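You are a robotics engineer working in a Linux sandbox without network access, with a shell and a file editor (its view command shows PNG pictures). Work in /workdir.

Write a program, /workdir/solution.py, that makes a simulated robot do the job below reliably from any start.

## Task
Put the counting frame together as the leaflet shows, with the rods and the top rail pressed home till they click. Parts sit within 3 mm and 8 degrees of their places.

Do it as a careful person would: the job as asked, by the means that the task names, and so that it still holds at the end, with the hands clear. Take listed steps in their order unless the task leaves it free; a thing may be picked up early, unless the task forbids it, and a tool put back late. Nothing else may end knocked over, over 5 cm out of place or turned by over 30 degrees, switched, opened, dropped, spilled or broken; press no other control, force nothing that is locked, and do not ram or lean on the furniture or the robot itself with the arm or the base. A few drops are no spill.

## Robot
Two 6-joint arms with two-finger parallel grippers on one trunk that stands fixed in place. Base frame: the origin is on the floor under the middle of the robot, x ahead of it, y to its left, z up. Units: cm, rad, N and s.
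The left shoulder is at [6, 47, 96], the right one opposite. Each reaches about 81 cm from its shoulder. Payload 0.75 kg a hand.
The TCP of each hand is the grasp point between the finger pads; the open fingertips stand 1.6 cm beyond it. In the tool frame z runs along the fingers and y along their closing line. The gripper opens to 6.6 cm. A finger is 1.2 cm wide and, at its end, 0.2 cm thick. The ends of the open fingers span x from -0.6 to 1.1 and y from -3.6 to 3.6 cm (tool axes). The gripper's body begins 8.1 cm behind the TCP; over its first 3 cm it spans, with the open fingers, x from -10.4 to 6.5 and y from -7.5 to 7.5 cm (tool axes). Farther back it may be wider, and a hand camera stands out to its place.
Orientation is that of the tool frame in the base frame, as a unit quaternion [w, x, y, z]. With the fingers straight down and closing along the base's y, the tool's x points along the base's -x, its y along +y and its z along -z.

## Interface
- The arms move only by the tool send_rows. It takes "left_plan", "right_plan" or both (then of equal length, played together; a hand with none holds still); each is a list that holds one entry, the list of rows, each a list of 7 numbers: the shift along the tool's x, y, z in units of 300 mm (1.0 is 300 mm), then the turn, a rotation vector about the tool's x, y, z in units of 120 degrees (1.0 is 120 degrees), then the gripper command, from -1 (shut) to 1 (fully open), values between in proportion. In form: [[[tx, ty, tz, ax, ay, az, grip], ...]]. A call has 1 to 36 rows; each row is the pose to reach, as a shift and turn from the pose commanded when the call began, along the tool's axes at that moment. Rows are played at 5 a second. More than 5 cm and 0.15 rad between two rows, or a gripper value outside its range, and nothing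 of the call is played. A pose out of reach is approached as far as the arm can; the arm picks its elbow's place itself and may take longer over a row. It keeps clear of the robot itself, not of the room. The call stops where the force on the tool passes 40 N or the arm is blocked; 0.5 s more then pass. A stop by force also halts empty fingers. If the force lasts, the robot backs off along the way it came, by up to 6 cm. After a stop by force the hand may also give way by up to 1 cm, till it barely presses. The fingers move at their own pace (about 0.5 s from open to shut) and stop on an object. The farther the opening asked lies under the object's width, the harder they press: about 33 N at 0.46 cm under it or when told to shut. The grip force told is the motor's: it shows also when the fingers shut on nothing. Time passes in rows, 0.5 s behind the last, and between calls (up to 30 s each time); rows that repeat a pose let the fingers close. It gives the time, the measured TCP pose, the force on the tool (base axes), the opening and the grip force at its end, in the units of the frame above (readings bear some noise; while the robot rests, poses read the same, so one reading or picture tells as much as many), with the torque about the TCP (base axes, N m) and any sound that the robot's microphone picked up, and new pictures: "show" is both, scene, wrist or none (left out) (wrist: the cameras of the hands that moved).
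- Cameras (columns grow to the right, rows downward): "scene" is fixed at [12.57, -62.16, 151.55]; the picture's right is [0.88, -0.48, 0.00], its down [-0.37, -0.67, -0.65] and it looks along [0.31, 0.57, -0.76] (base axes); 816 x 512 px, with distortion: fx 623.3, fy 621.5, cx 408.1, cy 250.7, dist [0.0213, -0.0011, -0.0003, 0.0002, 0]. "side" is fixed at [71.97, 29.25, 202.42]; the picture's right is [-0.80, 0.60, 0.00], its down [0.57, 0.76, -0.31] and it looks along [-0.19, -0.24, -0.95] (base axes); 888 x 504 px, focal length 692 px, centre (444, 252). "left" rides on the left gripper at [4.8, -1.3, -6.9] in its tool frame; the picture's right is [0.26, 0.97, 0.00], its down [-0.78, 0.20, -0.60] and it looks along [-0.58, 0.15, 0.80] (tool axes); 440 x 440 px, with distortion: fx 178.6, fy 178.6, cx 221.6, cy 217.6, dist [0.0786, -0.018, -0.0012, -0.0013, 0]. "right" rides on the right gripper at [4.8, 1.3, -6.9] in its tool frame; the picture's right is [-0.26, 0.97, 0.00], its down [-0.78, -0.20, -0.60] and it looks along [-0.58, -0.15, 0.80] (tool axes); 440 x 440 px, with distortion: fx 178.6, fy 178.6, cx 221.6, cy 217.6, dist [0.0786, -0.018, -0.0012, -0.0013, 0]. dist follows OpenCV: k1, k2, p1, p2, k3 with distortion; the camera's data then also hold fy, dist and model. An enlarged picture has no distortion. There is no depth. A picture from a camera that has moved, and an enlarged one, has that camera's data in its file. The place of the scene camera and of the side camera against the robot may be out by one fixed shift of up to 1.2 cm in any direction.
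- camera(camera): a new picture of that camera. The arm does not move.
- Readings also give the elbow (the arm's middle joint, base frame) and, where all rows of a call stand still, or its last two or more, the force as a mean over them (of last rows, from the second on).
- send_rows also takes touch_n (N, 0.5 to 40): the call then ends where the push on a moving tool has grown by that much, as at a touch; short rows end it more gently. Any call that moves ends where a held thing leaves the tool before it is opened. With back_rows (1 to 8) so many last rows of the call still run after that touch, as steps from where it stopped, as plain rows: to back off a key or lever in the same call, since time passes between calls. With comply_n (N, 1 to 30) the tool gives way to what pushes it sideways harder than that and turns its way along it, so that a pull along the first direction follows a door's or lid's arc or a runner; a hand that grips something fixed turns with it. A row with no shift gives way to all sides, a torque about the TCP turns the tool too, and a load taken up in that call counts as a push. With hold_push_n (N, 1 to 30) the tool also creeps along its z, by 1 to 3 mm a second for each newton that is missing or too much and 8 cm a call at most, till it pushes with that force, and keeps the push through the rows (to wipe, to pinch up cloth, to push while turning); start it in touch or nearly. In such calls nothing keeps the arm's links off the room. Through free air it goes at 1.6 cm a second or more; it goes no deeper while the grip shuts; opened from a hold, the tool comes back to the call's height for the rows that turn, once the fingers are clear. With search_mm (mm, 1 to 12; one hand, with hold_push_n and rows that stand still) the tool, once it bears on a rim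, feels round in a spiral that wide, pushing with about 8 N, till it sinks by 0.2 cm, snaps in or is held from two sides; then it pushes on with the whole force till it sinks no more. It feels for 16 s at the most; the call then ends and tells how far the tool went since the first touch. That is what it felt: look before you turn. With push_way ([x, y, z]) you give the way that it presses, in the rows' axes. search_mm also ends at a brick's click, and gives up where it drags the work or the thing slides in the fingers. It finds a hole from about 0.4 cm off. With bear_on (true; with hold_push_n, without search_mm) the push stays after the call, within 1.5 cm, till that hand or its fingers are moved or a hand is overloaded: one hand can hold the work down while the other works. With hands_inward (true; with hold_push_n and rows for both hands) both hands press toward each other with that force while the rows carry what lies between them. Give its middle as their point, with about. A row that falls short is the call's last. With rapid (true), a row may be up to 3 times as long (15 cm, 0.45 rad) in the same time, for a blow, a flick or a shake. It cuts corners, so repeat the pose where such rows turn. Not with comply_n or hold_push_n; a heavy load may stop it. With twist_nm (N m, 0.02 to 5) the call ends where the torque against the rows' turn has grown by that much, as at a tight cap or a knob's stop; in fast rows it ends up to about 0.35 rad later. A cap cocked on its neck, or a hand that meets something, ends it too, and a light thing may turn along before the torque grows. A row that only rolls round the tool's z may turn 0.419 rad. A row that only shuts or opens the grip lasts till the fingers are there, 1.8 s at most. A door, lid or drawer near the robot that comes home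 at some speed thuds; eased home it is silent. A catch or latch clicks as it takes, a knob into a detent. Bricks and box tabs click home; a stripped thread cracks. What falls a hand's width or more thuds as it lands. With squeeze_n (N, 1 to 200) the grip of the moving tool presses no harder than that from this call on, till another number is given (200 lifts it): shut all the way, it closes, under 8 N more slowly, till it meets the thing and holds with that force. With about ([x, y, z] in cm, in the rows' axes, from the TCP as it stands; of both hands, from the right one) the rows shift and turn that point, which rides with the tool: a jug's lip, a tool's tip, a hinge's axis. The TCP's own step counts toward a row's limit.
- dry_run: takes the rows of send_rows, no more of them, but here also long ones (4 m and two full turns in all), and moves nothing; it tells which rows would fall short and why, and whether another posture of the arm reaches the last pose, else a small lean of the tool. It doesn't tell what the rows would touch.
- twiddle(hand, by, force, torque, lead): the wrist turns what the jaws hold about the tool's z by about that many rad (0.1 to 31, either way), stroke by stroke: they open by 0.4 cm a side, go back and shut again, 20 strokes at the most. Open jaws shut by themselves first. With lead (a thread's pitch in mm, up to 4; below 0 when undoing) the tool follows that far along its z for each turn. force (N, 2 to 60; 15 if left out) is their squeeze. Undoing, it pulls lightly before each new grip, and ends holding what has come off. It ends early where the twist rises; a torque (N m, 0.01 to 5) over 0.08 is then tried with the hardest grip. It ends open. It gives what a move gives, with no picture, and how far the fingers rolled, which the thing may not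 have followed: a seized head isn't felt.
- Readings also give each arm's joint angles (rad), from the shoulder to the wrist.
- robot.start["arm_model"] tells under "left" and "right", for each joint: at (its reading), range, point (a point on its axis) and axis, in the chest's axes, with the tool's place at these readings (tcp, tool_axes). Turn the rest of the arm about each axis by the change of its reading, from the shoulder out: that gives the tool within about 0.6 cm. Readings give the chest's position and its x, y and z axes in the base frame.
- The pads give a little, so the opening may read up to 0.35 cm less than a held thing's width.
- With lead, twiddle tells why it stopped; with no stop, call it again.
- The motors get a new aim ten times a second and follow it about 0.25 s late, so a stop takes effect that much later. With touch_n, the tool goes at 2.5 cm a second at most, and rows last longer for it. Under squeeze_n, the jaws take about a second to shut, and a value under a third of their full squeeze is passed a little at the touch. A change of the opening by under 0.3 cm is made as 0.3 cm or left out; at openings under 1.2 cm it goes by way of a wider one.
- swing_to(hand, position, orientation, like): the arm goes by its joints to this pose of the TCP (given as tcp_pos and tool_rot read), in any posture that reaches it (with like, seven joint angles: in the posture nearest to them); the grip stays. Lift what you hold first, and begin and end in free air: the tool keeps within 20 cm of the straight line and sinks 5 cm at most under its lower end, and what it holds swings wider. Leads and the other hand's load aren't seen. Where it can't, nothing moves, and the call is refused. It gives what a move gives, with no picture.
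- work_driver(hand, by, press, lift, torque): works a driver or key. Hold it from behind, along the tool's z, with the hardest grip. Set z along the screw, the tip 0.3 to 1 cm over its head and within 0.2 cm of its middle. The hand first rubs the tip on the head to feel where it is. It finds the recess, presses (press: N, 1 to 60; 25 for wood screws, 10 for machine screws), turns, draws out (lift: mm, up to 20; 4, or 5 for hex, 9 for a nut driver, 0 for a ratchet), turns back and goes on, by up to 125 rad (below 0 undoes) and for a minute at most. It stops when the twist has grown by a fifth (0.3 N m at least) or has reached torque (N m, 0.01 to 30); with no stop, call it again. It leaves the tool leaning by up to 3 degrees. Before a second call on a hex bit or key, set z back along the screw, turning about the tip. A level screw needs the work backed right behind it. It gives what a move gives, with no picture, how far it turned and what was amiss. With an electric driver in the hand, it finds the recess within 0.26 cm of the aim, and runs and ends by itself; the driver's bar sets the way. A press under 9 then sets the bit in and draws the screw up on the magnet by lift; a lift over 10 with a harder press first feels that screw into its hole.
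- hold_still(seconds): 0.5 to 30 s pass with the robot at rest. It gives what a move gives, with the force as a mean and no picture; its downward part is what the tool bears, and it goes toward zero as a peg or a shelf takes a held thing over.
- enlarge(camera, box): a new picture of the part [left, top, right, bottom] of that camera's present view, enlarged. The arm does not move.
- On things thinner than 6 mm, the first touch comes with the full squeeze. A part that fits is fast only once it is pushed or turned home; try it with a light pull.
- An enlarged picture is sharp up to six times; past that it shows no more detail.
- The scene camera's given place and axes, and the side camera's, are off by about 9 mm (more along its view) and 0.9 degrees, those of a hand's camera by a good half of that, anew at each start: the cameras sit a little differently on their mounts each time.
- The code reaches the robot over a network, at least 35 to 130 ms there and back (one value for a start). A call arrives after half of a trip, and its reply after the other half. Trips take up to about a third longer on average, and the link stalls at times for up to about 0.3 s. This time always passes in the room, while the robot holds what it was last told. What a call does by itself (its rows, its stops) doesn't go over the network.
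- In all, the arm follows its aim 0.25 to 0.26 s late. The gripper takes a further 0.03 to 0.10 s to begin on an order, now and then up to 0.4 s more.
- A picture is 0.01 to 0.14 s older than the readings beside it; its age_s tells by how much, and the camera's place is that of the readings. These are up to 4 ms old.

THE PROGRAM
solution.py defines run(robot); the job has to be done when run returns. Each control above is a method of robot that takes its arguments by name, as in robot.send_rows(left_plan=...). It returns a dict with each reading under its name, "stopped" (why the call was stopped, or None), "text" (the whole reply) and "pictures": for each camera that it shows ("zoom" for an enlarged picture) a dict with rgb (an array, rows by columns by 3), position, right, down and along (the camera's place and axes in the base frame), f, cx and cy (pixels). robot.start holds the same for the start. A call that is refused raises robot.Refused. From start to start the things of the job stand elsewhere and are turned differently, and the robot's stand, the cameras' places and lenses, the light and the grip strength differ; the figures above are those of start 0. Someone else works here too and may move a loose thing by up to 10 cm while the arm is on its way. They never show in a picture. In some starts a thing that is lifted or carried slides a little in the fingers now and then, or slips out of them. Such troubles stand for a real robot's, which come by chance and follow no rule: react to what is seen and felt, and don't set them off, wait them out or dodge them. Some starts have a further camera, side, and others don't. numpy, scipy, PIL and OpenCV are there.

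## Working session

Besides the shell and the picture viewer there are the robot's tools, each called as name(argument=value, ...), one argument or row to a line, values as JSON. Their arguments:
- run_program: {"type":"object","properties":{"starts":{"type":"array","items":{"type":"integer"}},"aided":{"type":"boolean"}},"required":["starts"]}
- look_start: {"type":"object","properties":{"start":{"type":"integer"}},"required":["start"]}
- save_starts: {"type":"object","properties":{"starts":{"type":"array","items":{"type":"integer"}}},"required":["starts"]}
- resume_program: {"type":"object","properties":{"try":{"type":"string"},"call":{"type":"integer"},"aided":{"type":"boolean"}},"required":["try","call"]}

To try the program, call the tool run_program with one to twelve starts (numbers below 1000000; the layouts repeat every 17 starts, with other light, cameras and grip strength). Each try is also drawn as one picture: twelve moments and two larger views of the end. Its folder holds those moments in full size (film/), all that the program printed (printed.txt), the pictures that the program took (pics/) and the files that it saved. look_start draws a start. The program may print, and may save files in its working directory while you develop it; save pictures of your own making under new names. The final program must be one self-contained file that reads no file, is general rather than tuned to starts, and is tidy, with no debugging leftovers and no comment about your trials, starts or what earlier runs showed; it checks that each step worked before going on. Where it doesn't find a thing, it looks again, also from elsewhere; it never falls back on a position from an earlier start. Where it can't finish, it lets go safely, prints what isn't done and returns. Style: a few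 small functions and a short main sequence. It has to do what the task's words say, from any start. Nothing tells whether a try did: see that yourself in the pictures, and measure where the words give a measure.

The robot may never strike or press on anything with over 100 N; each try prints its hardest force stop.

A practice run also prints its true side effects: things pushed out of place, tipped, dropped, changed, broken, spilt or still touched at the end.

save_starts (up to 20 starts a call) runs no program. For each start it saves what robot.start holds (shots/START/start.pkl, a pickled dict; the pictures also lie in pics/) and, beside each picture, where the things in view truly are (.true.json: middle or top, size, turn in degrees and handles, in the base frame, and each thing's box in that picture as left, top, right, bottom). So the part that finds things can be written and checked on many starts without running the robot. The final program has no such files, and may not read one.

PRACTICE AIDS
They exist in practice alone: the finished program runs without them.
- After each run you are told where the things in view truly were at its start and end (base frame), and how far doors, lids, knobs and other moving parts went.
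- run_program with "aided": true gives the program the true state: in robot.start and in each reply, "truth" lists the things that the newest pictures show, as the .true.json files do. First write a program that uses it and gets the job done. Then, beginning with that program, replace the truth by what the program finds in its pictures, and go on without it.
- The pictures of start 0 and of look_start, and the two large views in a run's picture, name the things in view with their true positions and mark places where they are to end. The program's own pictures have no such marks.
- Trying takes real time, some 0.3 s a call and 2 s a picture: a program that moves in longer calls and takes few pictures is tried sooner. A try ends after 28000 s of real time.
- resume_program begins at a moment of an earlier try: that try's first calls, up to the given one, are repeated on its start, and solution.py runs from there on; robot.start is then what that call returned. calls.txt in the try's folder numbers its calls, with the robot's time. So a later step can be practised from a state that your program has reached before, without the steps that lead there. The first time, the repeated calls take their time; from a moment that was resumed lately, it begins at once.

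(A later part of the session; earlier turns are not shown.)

View /workdir/my/scenes0.png

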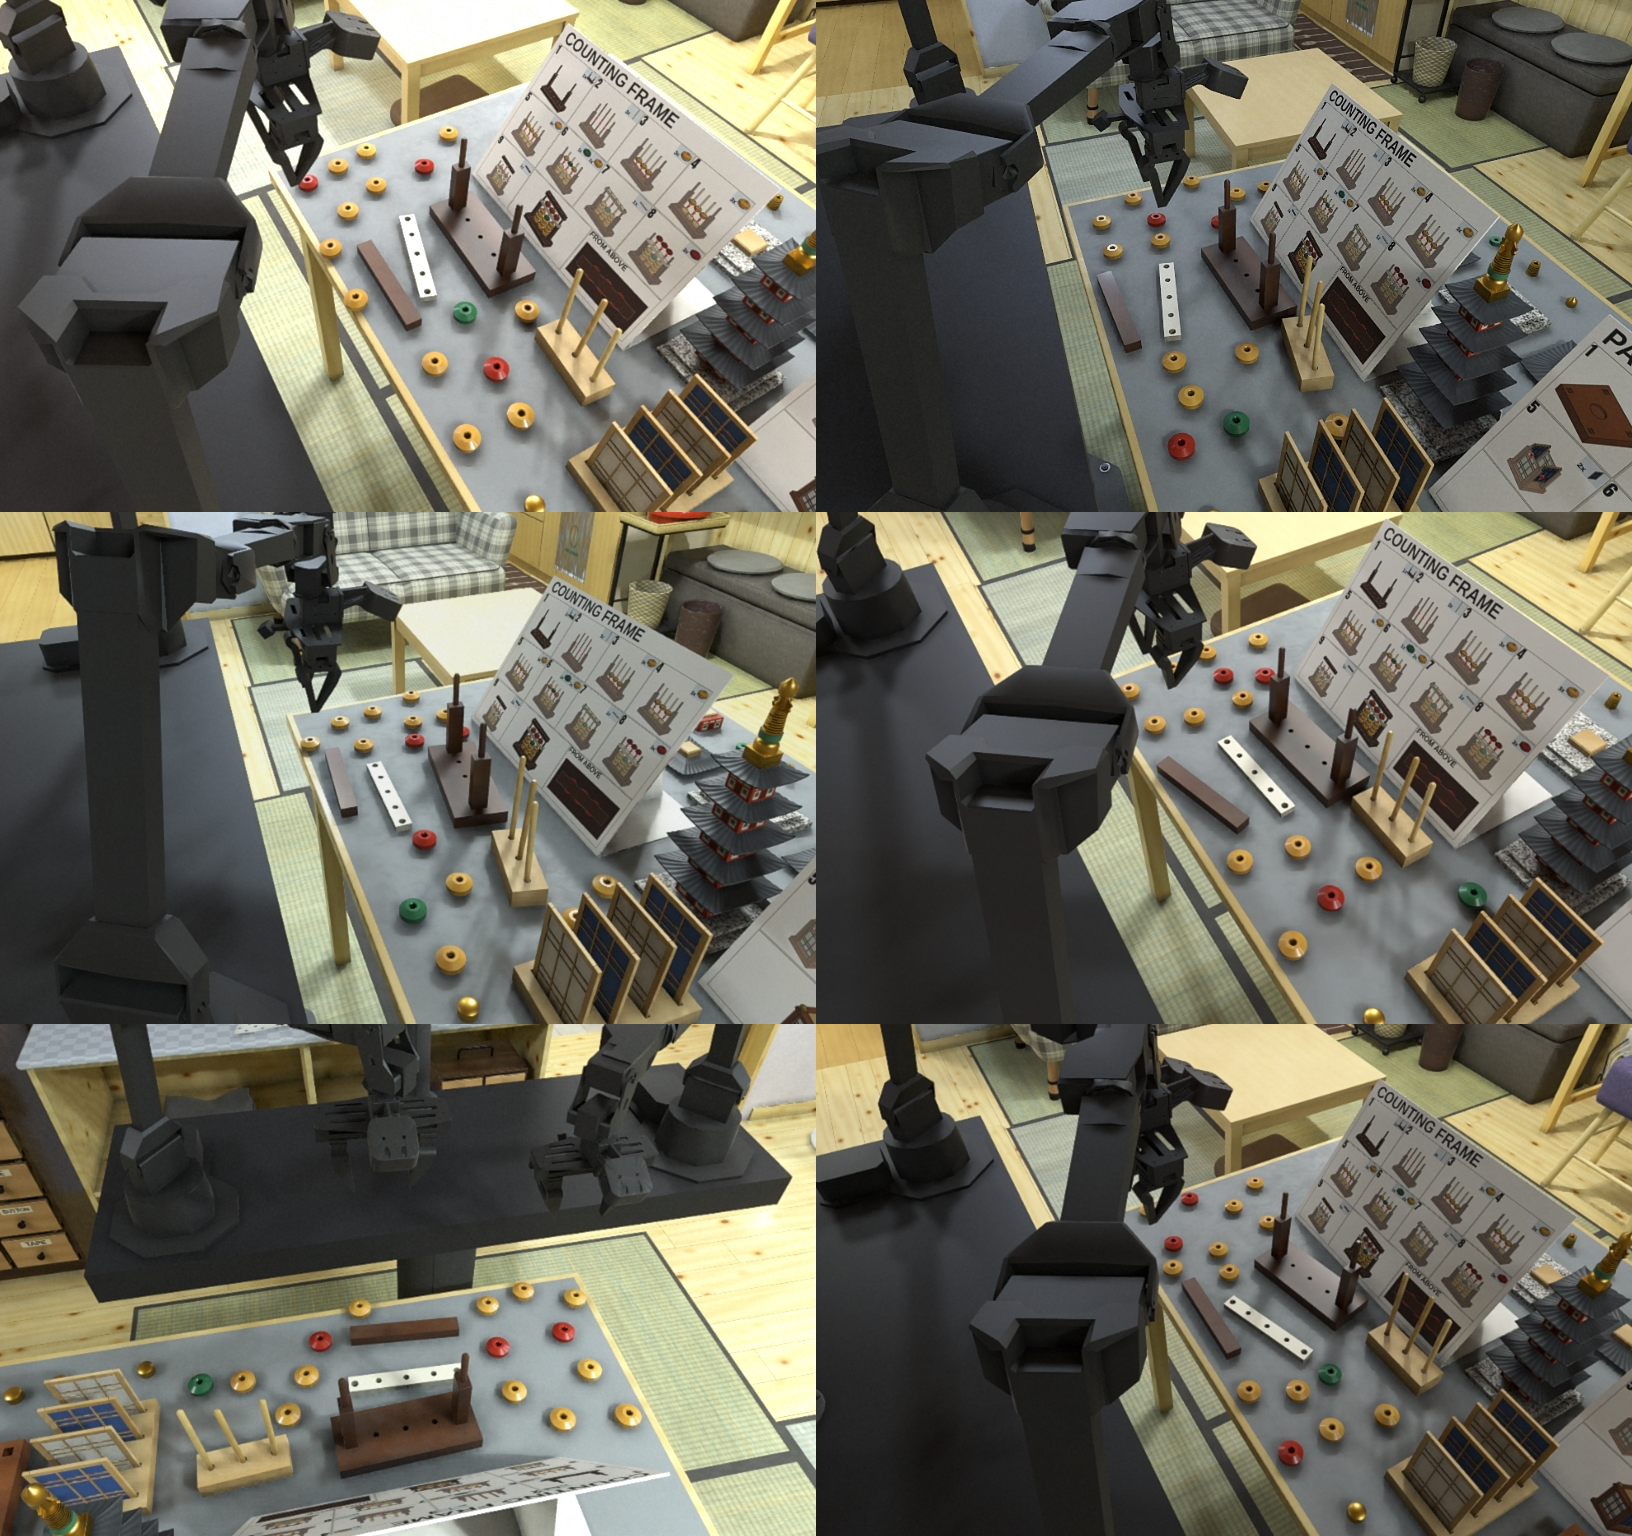

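View /workdir/my/scenes6.png

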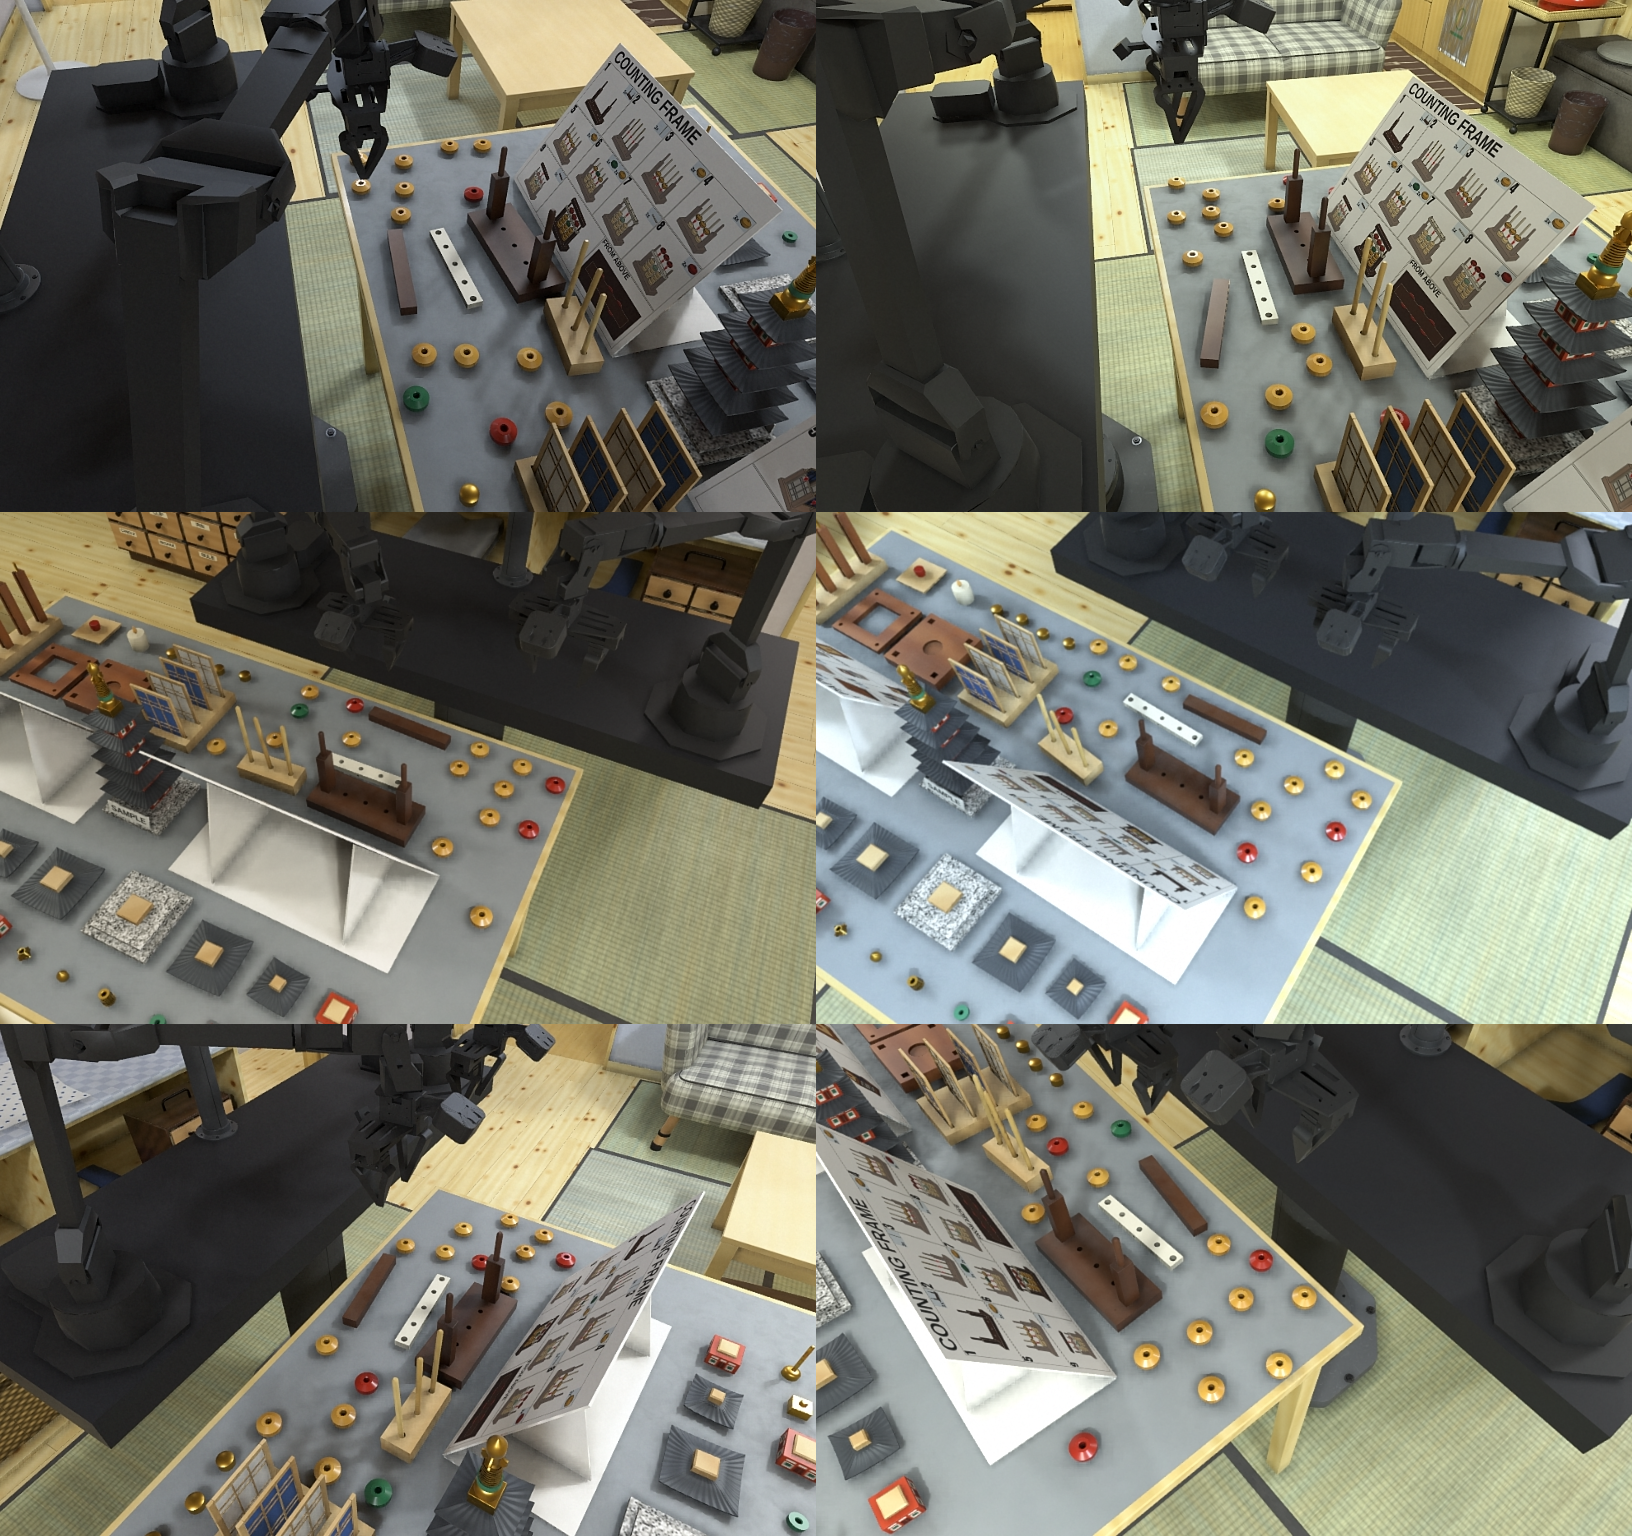

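View /workdir/my/scenes12.png

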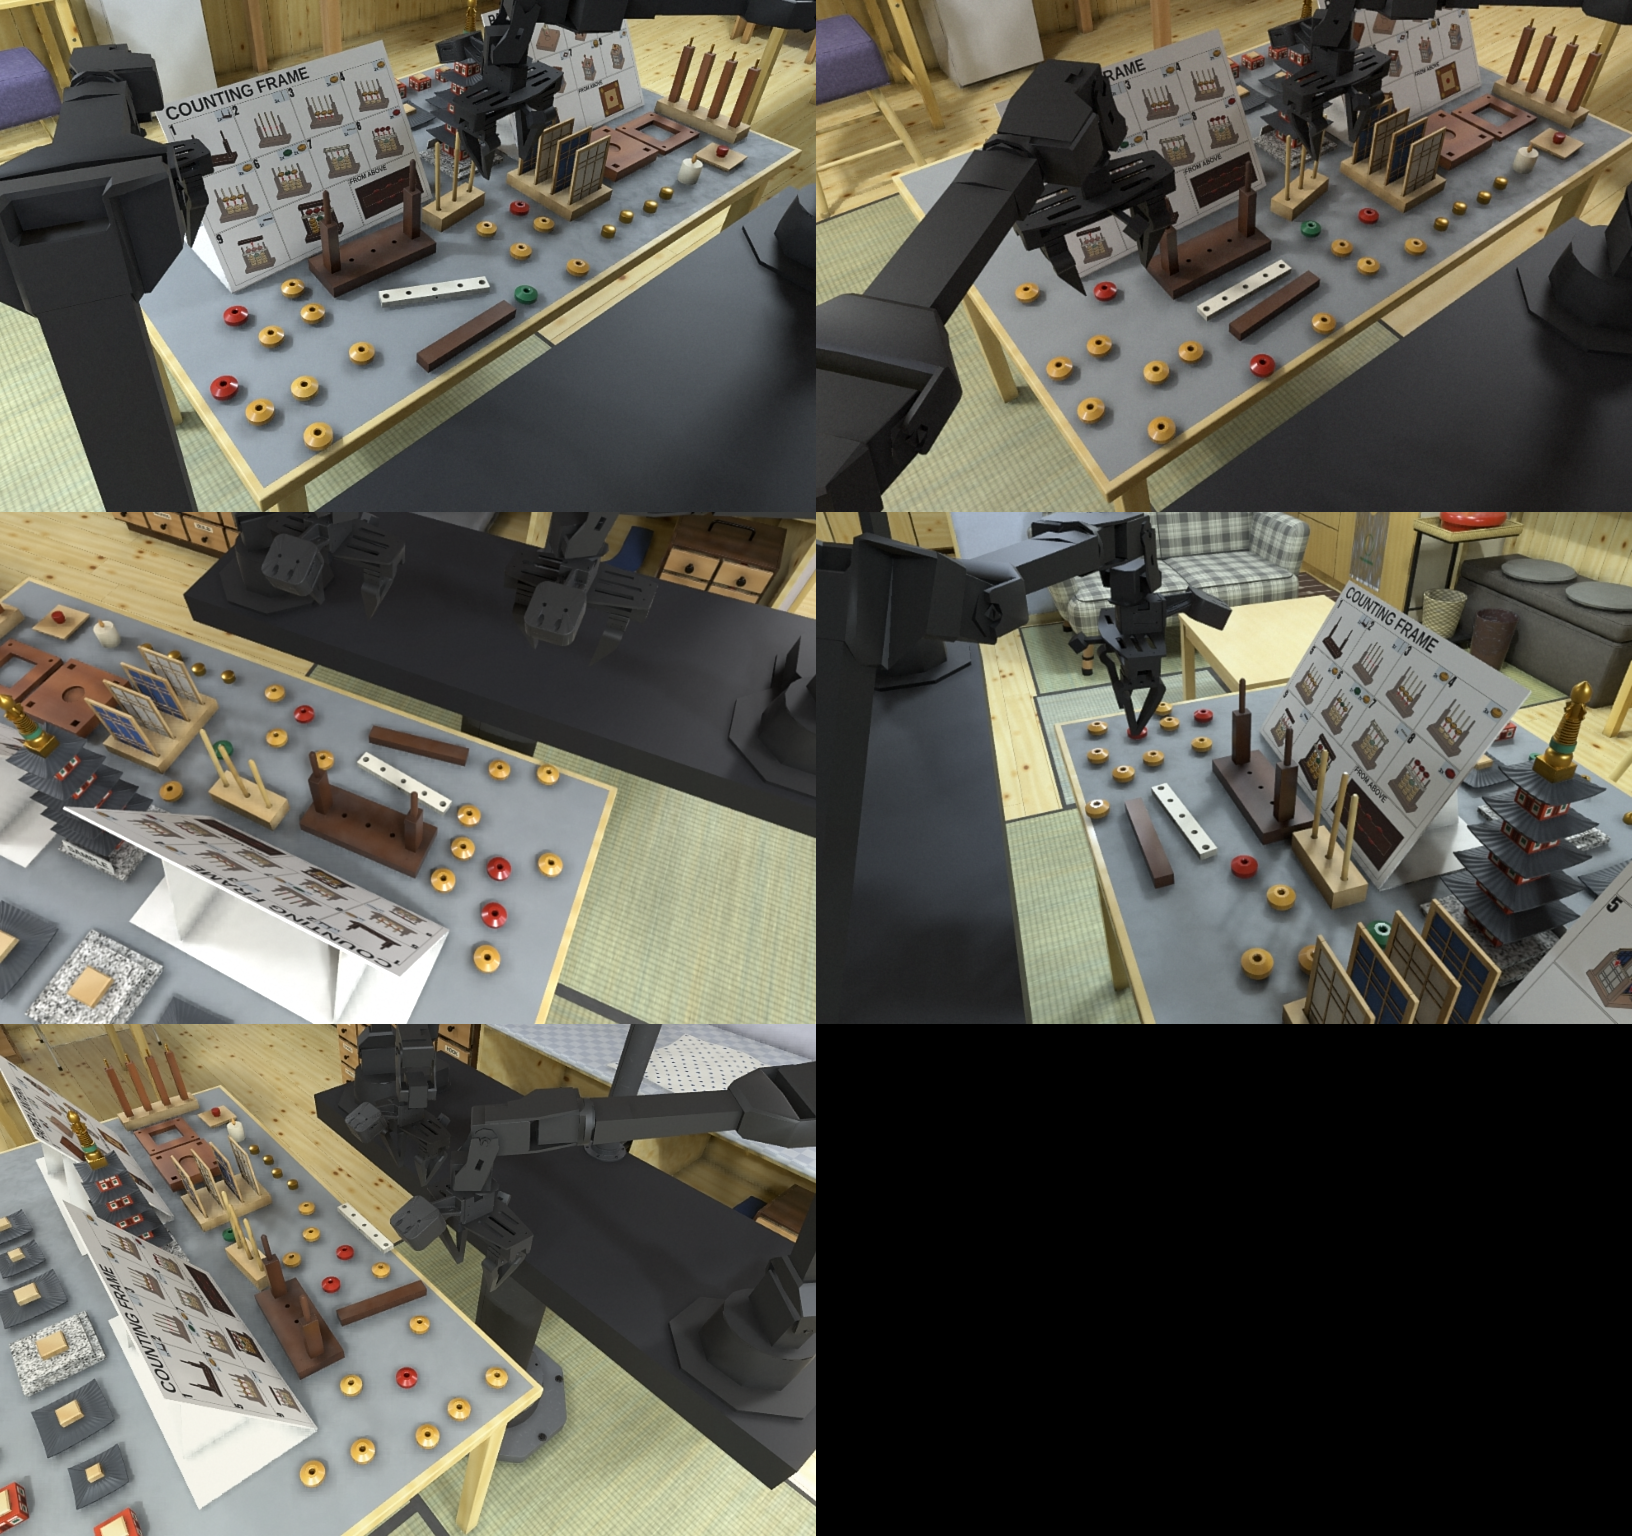

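```bash
cd /workdir; python3 -c "
from PIL import Image
import pickle, numpy as np
ims=[]
for s in range(17):
    d=pickle.load(open(f'shots/{s}/start.pkl','rb'))
    ims.append(Image.fromarray(d['pictures']['side']['rgb']).resize((592,336)))
    p=d['pictures']['side']
    print(s,p['position'],p['along'],p['f'])
W=Image.new('RGB',(592*3,336*6))
for i,im in enumerate(ims): W.paste(im,((i%3)*592,(i//3)*336))
W.save(f'my/sides.png')
"
```

```text
0 [ 71.97  29.25 202.42] [-0.1858 -0.245  -0.9516] 692.4
1 [ 49.29  -7.24 177.93] [-0.1479  0.0993 -0.984 ] 532.2
2 [ 18.29   0.75 177.13] [ 0.1566 -0.0269 -0.9873] 552.1
3 [ 58.92  -6.69 176.41] [-0.1792 -0.013  -0.9837] 692.4
4 [ 14.95 -19.93 177.54] [ 0.1605  0.1443 -0.9764] 692.4
5 [ 49.91  -7.23 177.24] [-0.0436  0.0717 -0.9965] 556.6
6 [  4.64 -24.28 207.57] [ 0.2415  0.234  -0.9418] 692.4
7 [ 72.34  -9.25 169.31] [-0.3829  0.0032 -0.9238] 565.5
8 [ -9.75 -10.73 209.97] [ 0.3469  0.0663 -0.9356] 692.4
9 [ 1.600e-01 -1.510e+00  2.049e+02] [ 0.2909 -0.051  -0.9554] 692.4
10 [ 12.01 -15.23 172.51] [ 0.2829  0.0708 -0.9565] 692.4
11 [ 14.35  -9.65 177.16] [ 0.2003  0.1634 -0.966 ] 692.4
12 [ 20.57   3.96 173.24] [ 0.15   -0.0075 -0.9887] 548.9
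13 [ 11.46 -18.5  176.89] [ 0.2984  0.1248 -0.9462] 692.4
14 [  6.46 -83.95 124.53] [ 0.3438  0.8132 -0.4696] 620.4
15 [ 14.13 -18.88 168.59] [ 0.3137  0.2537 -0.915 ] 692.4
16 [ 19.61 -18.89 176.63] [ 0.1129  0.1693 -0.9791] 593.3
```

View /workdir/my/sides.png

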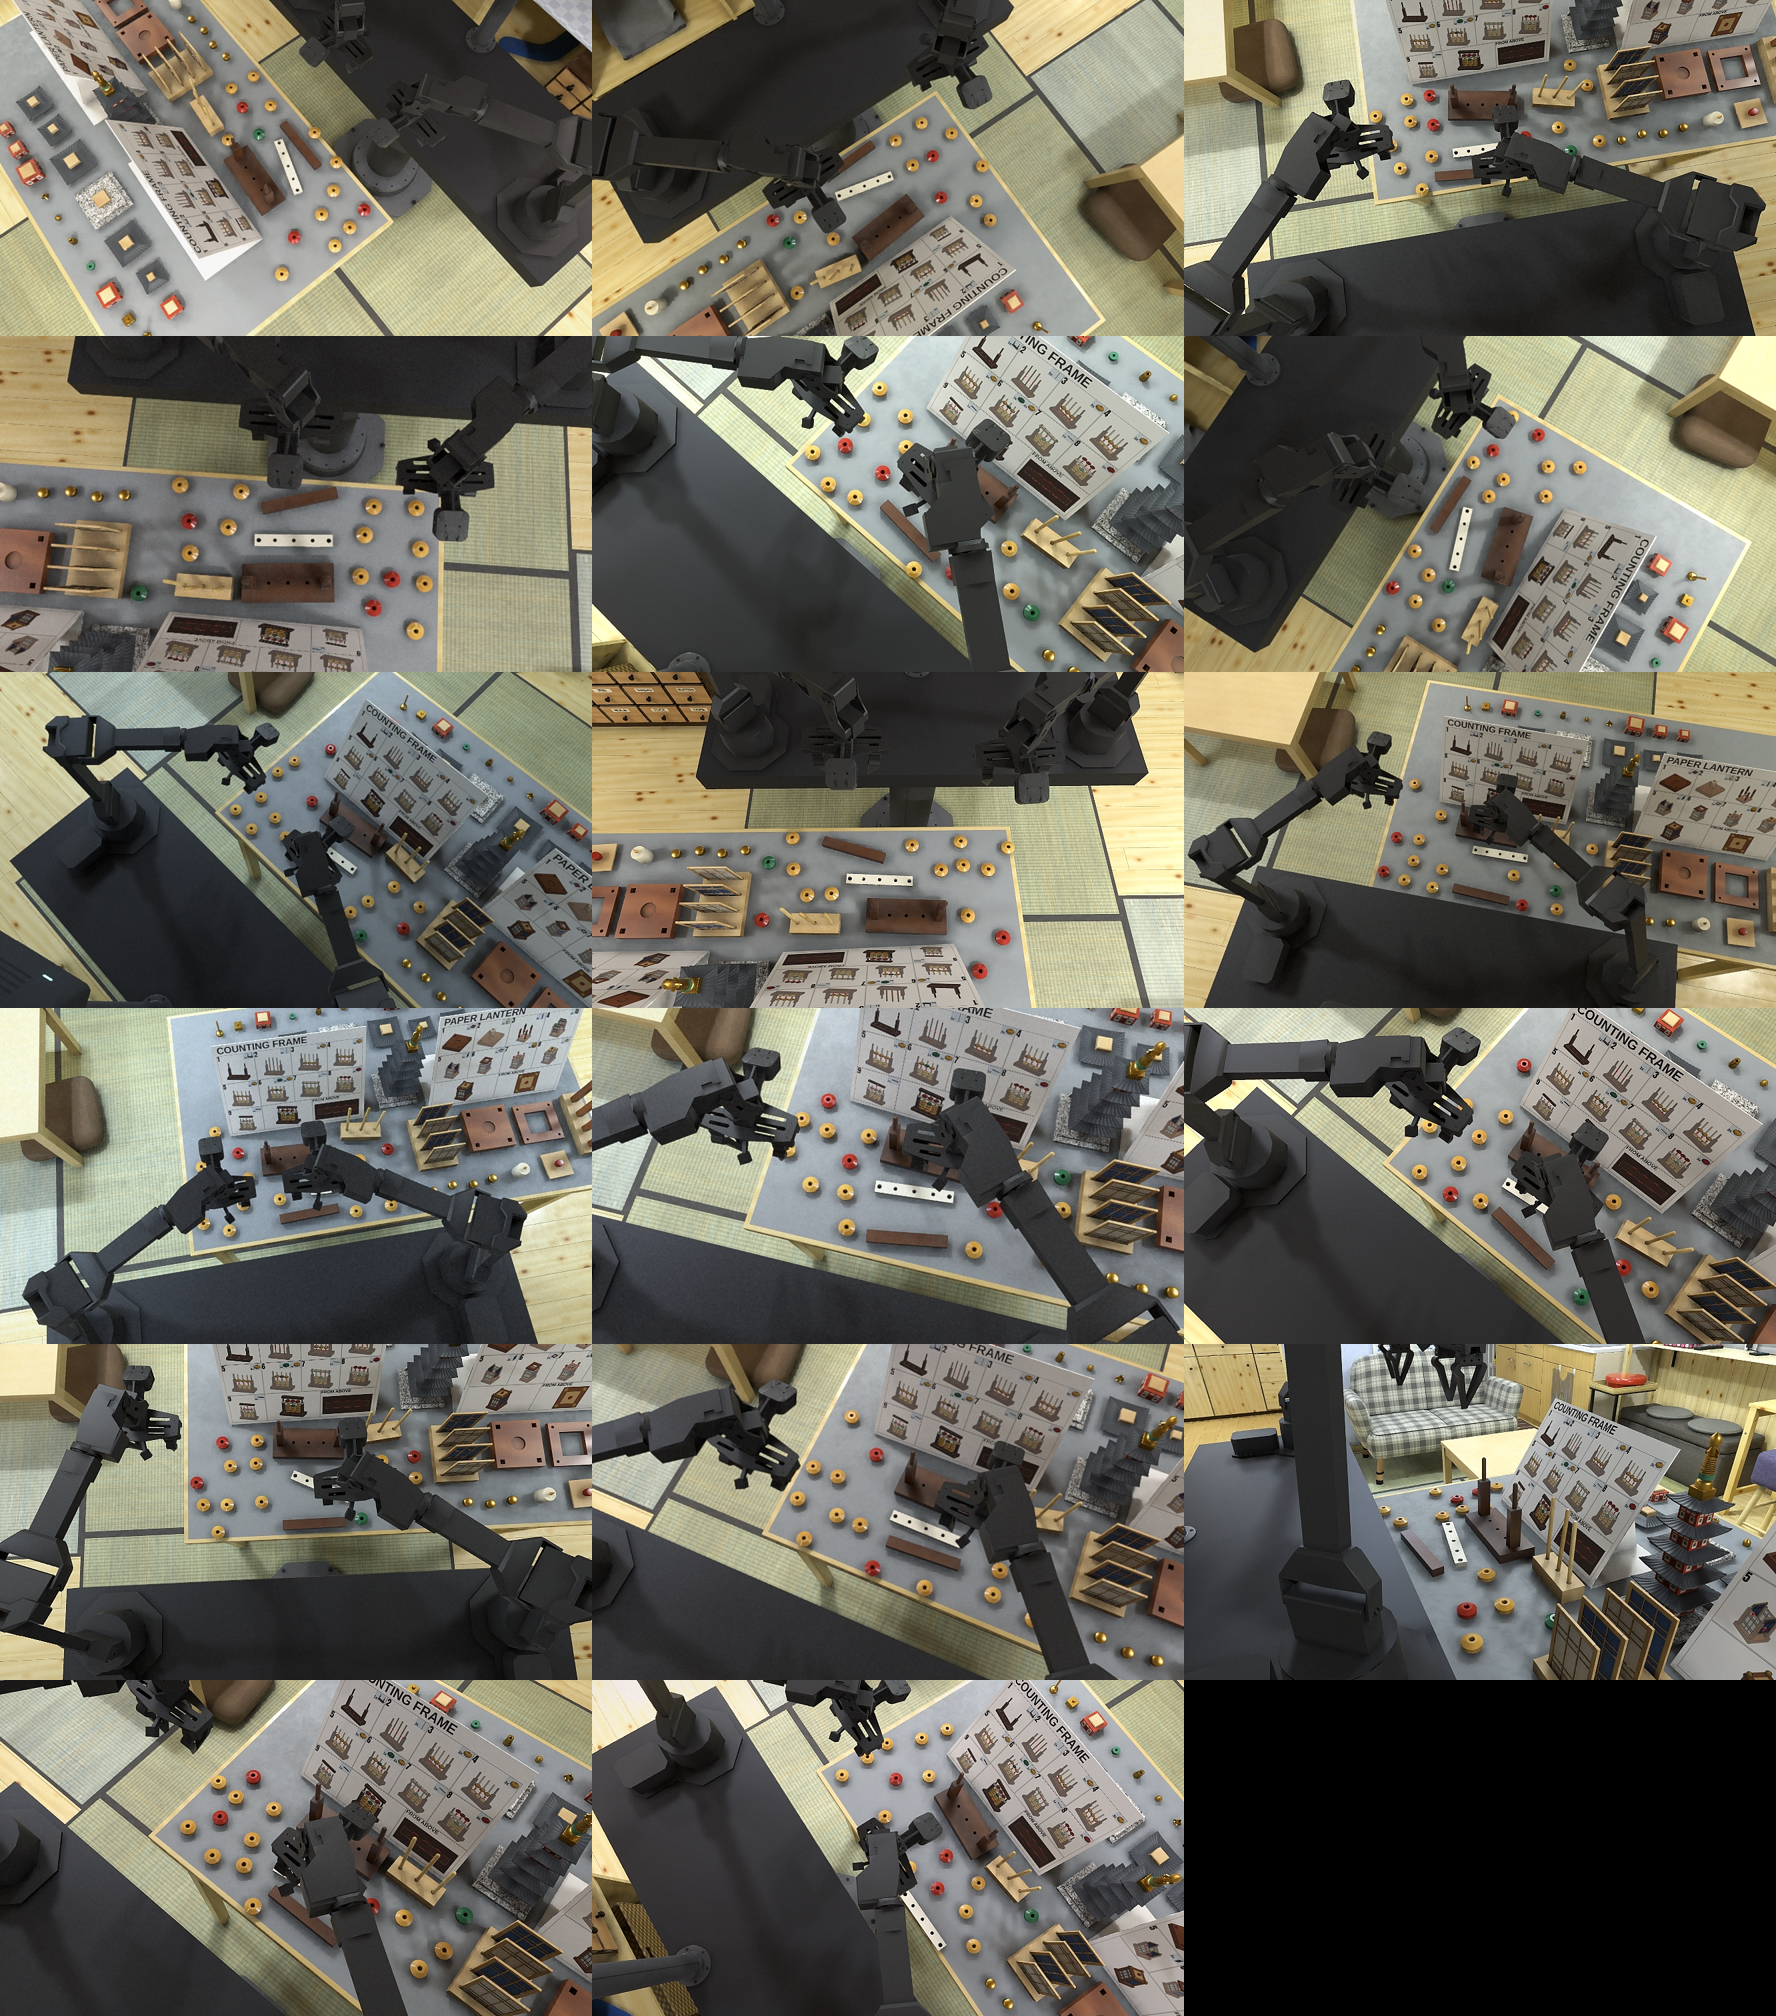

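View /workdir/runs/002_start0/pics/009_zoom.png

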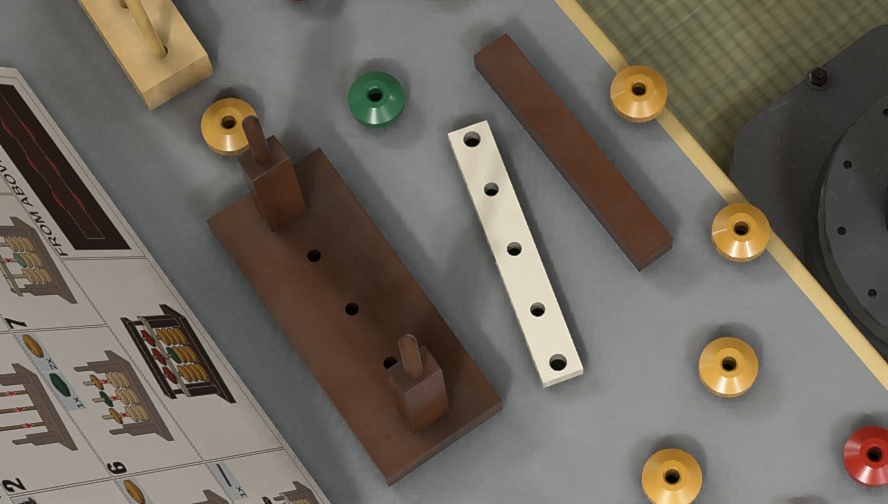

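View /workdir/runs/002_start0/pics/008_zoom.png

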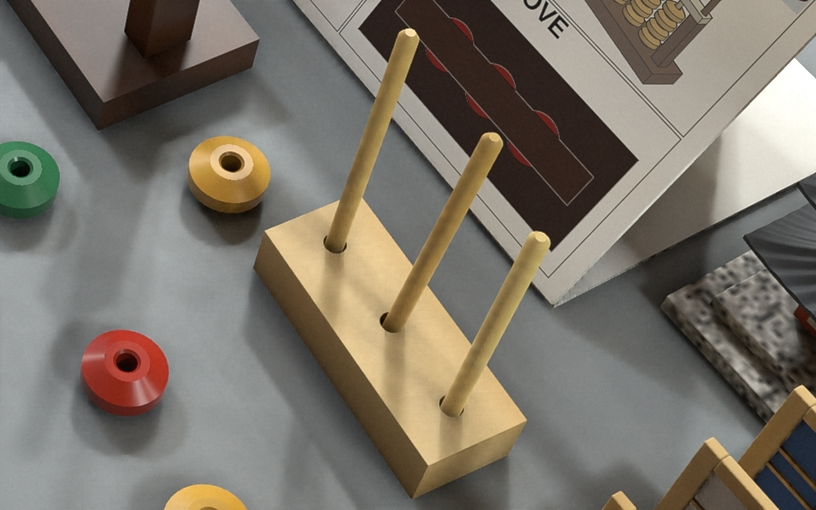

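```bash
cd /workdir; cat > my/pnp0.py <<'E'
import pickle, json, numpy as np, cv2
from scipy.optimize import least_squares
from scipy.spatial.transform import Rotation as Rot
np.set_printoptions(precision=2,suppress=True,linewidth=200)
def proj(p,P,R,t):
    X=(P-t)@R
    K=np.array([[p['f'],0,p['cx']],[0,p.get('fy',p['f']),p['cy']],[0,0,1]])
    return cv2.projectPoints(X,np.zeros(3),np.zeros(3),K,np.array(p.get('dist',np.zeros(5))))[0][:,0]
for s in range(17):
    d=pickle.load(open(f'shots/{s}/start.pkl','rb'))
    for c in ['left','right','scene']:
        p=d['pictures'][c]
        T=json.load(open(f'shots/{s}/pics/000_{c}.true.json'))['things']
        H,W=p['rgb'].shape[:2]
        B=[t for t in T if 'bead' in t['name'] and min(t['box'])>1 and t['box'][2]<W-1 and t['box'][3]<H-1]
        if len(B)<5: continue
        P=np.array([t['centre'] for t in B]); uv=np.array([[(t['box'][0]+t['box'][2])/2,(t['box'][1]+t['box'][3])/2] for t in B])
        R0=np.c_[p['right'],p['down'],p['along']]; t0=p['position']
        f=lambda x:(proj(p,P,Rot.from_rotvec(x[3:]).as_matrix()@R0,t0+x[:3])-uv).ravel()
        r=least_squares(f,np.zeros(6),loss='soft_l1')
        print(s,c,len(B),r.x[:3],np.degrees(r.x[3:]),np.abs(r.fun).mean().round(2), np.abs(f(np.zeros(6))).mean().round(1))
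E
python3 my/pnp0.py
```

```text
Traceback (most recent call last):
  File "/workdir/my/pnp0.py", line 15, in <module>
    B=[t for t in T if 'bead' in t['name'] and min(t['box'])>1 and t['box'][2]<W-1 and t['box'][3]<H-1]
                                                   ~^^^^^^^
KeyError: 'box'
```

```bash
cd /workdir; sed -i "s/if 'bead' in t\['name'\] and/if 'box' in t and 'bead' in t['name'] and/" my/pnp0.py; python3 my/pnp0.py
```

```text
0 left 10 [-0.07  0.81  0.22] [-0.32  4.04 -1.69] 0.19 8.1
0 right 11 [-0.33  0.58 -0.02] [-0.16 -0.91  0.15] 0.39 2.0
0 scene 15 [0.26 0.54 0.54] [-1.   -0.92  0.05] 0.24 5.9
1 left 9 [-0.09  1.07  0.15] [ 0.83  0.13 -5.16] 0.14 3.0
1 right 7 [ 0.48 -0.62 -0.11] [-4.39 -0.36  0.32] 0.39 13.9
1 scene 15 [0.46 0.19 1.67] [-0.38  0.01 -0.59] 0.48 6.1
2 left 9 [ 0.87  2.03 -0.03] [-4.88  1.69  0.33] 0.33 3.9
2 right 9 [ 0.41 -0.23  1.37] [ 3.19  3.61 -2.58] 1.67 8.9
2 scene 15 [0.03 0.27 2.3 ] [-0.65  0.97 -0.93] 0.81 2.7
3 left 8 [-0.73 -0.36 -1.25] [ 2.43 -4.18  1.83] 0.14 8.2
3 right 9 [0.06 0.31 0.5 ] [ 1.56 -0.04 -0.58] 0.81 5.1
3 scene 15 [ 0.22  0.35 -0.08] [-0.1   1.1   0.54] 0.4 8.8
4 left 9 [-0.42  0.8  -0.6 ] [-0.63 -2.76 -2.1 ] 0.26 5.1
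4 right 12 [ 0.25 -0.46 -0.48] [-0.78  0.01 -2.69] 0.43 8.2
4 scene 15 [ 0.65 -0.62  2.16] [-0.14  0.75  0.45] 0.18 10.3
5 left 8 [ 0.35  0.9  -0.48] [ 2.31  0.78 -2.91] 0.21 3.5
5 right 10 [-1.7   0.31  0.94] [ 0.27 -0.26  3.37] 0.59 8.1
5 scene 15 [ 0.15 -1.45  1.17] [-0.48  0.03  0.75] 0.27 4.0
6 left 9 [ 0.09  0.46 -0.91] [-0.33 -1.74 -4.02] 0.2 4.8
6 right 8 [ 0.46  0.91 -0.03] [-3.31 -2.57 -3.07] 0.46 12.0
6 scene 14 [-0.32 -0.03  1.03] [-1.19 -0.25  0.25] 0.25 4.7
7 left 9 [ 0.35 -0.23  0.92] [ 2.03 -0.61  1.48] 0.25 6.8
7 right 12 [-0.47  0.56  0.1 ] [-0.46 -1.41 -0.42] 0.66 2.3
7 scene 15 [0.11 0.52 1.57] [-0.77  1.04 -0.79] 0.61 1.7
8 left 7 [-0.53  0.3  -0.38] [ 1.   -2.88 -4.55] 0.12 6.4
8 right 10 [-0.93  0.63 -0.09] [ 2.51 -0.74 -0.91] 0.47 11.4
8 scene 15 [-0.1  -0.63 -0.29] [ 0.28 -0.27 -1.03] 0.25 5.4
9 left 9 [ 0.06 -0.78 -0.07] [ 3.52 -3.38  1.48] 0.17 10.6
9 right 10 [ 0.35  0.25 -1.13] [ 1.69 -0.85 -0.53] 0.17 5.5
9 scene 15 [-0.98 -1.27  1.24] [ 1.89 -0.67 -0.48] 0.22 11.4
10 left 8 [-0.25  1.99  0.74] [-3.18  3.68 -0.72] 0.38 8.0
10 right 12 [-0.56 -0.38 -0.16] [ 0.08 -2.07  2.43] 0.43 5.1
10 scene 15 [-0.25 -0.36  1.37] [ 0.17 -0.06  0.37] 0.24 4.6
11 left 11 [-0.74 -0.03  0.24] [-2.48 -0.98  2.13] 0.2 5.1
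11 right 10 [-0.7   1.08 -0.89] [-2.47 -3.26  2.39] 0.23 7.3
11 scene 15 [-0.53  0.31  0.66] [ 0.79 -0.51  0.31] 0.24 5.4
12 left 6 [-0.21 -0.82 -0.01] [ 2.22  0.67 -3.83] 0.97 5.6
12 right 10 [-0.47  0.45 -0.79] [-1.8  -3.06  1.2 ] 0.67 5.6
12 scene 15 [-0.87  0.07 -0.2 ] [-0.69  0.02  0.03] 0.23 4.5
13 left 9 [0.27 0.54 0.09] [-1.94  1.06 -4.21] 0.22 7.8
13 right 7 [ 0.21 -0.72 -0.77] [ 0.2   1.28 -0.98] 0.22 4.5
13 scene 15 [0.64 0.01 0.38] [-0.43 -0.36 -0.44] 0.25 6.3
14 left 10 [ 0.26  0.38 -0.51] [ 1.91 -0.23 -1.5 ] 0.2 4.8
14 right 10 [ 0.63 -0.11 -0.24] [-0.8   0.29  0.71] 0.25 2.8
14 scene 15 [0.28 0.3  2.07] [-0.46  0.55 -0.25] 0.24 6.8
15 left 7 [ 0.05 -0.36 -0.61] [ 2.29 -2.83  1.59] 0.22 9.8
15 right 7 [ 0.78 -0.49  2.31] [ 1.24  5.34 -1.96] 1.21 9.3
15 scene 15 [0.41 0.77 0.12] [-0.11  0.19  0.34] 0.57 2.8
16 left 8 [ 0.53 -0.13 -0.52] [ 5.19 -0.49 -2.91] 0.24 8.8
16 right 6 [-0.65  1.06 -0.65] [ 0.14 -3.37 -0.91] 0.2 5.0
16 scene 15 [0.35 0.13 0.56] [-0.88  0.58  0.6 ] 0.23 7.6
```

```bash
cd /workdir; cat > solution.py <<'E'
import pickle, time, os
import numpy as np
from scipy.spatial.transform import Rotation as Rot
np.set_printoptions(precision=2, suppress=True, linewidth=200)
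DOWN = np.diag([-1.0, 1.0, -1.0])
def rot(v): return Rot.from_rotvec(v).as_matrix()
def rvec(R): return Rot.from_matrix(R).as_rotvec()
def facing(yaw, pitch=0):
    return rot([0, 0, np.radians(yaw)]) @ rot([0, np.radians(pitch), 0]) @ DOWN
LOG = []
class Arm:
    def __init__(s, robot, side):
        s.robot, s.side, s.grip = robot, side, 1.0
        s.take(robot.start); s.cp, s.cR = s.p.copy(), s.R.copy()
    def take(s, r):
        s.r = r
        s.p = np.array(r[s.side + "_tcp_pos"]); q = r[s.side + "_tool_rot"]
        s.R = Rot.from_quat([*q[1:], q[0]]).as_matrix()
    def go(s, p, R, grip=None, step=3.0, hold=1, **kw):
        if grip is not None: s.grip = grip
        d = s.cR.T @ (np.array(p) - s.cp); w = rvec(s.cR.T @ R)
        n = int(max(1, np.ceil(np.linalg.norm(d) / step), np.ceil(np.linalg.norm(w) / 0.13)))
        rows = [[*(d * k / n / 30), *(w * k / n / np.radians(120)), s.grip] for k in range(1, n + 1)]
        rows += [rows[-1]] * hold
        r = s.robot.send_rows(**{s.side + "_plan": [[[float(v) for v in row] for row in rows]]}, **kw)
        s.cp, s.cR = np.array(p, float), R
        s.take(r)
        LOG.append(dict(r=r, side=s.side, cp=s.cp, cR=s.cR))
        print(s.side, "cmd", s.cp, "err", s.p - s.cp, np.degrees(rvec(s.R @ s.cR.T)), "F", r[s.side + "_wrist_force"], r["stopped"], r["time_s"])
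        return r
def run(robot):
    print(os.getcwd(), os.cpu_count(), [a for a in dir(robot) if a[0] != "_"])
    R, L = Arm(robot, "right"), Arm(robot, "left")
    r = L.go([25, 35, 107], facing(0))
    print(r["text"]); print(r.keys())
    t = time.time()
    r = R.go([40, -9, 100], facing(0), show="both")
    print(r["text"]); print(r.keys(), time.time() - t)
    for p, yaw, pitch in [([45, -9, 97], 0, 0), ([45, -9, 97], 0, 20), ([40, -9, 92], 0, 20), ([40, -9, 97], 45, 0), ([50, -12, 97], 90, 0), ([57, -12, 97], 90, 0),
                          ([57, -9, 95], 90, 0), ([57.3, -9, 95], 90, 0),([57.6, -9, 95], 90, 0),([57.3, -9, 95], 90, 0),([57.0, -9, 95], 90, 0),
                          ([50, -20, 97], 45, 0), ([45, -30, 97], 0, 0), ([38, -30, 87], 0, 0), ([38, -22, 82], 30, 0), ([38, -15, 85], 80, 0),
                          ([38, -15, 95], 0, 0), ([45, -5, 97], -45, 0), ([57, -5, 97], -80, 0), ([42, 0, 97], 0, 0), ([40, 10, 90], 0, 0), ([40, -9, 100], 0, 0)]:
        t = time.time()
        r = R.go(p, facing(yaw, pitch), show="wrist")
        print(time.time() - t, r["right_joint angles"])
    R.go([30, -35, 105], facing(0), grip=-1, show="both")
    for p, yaw, pitch in [([40, -5, 100], 0, 0), ([45, -9, 97], 0, 20), ([45, -5, 97], -45, 0), ([57, -5, 97], -90, 0), ([57, -9, 95], -90, 0), ([45, 10, 90], -45, 0), ([40, 15, 82], 0, 0),
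                          ([55, 18, 85], 0, 0), ([45, 18, 90], -90, 0), ([40, 5, 100], 0, 0)]:
        r = L.go(p, facing(yaw, pitch), show="wrist")
        print(r["left_joint angles"])
    pickle.dump(dict(start=robot.start, log=LOG), open("log.pkl", "wb"))
E
```

```text
(no output)
```

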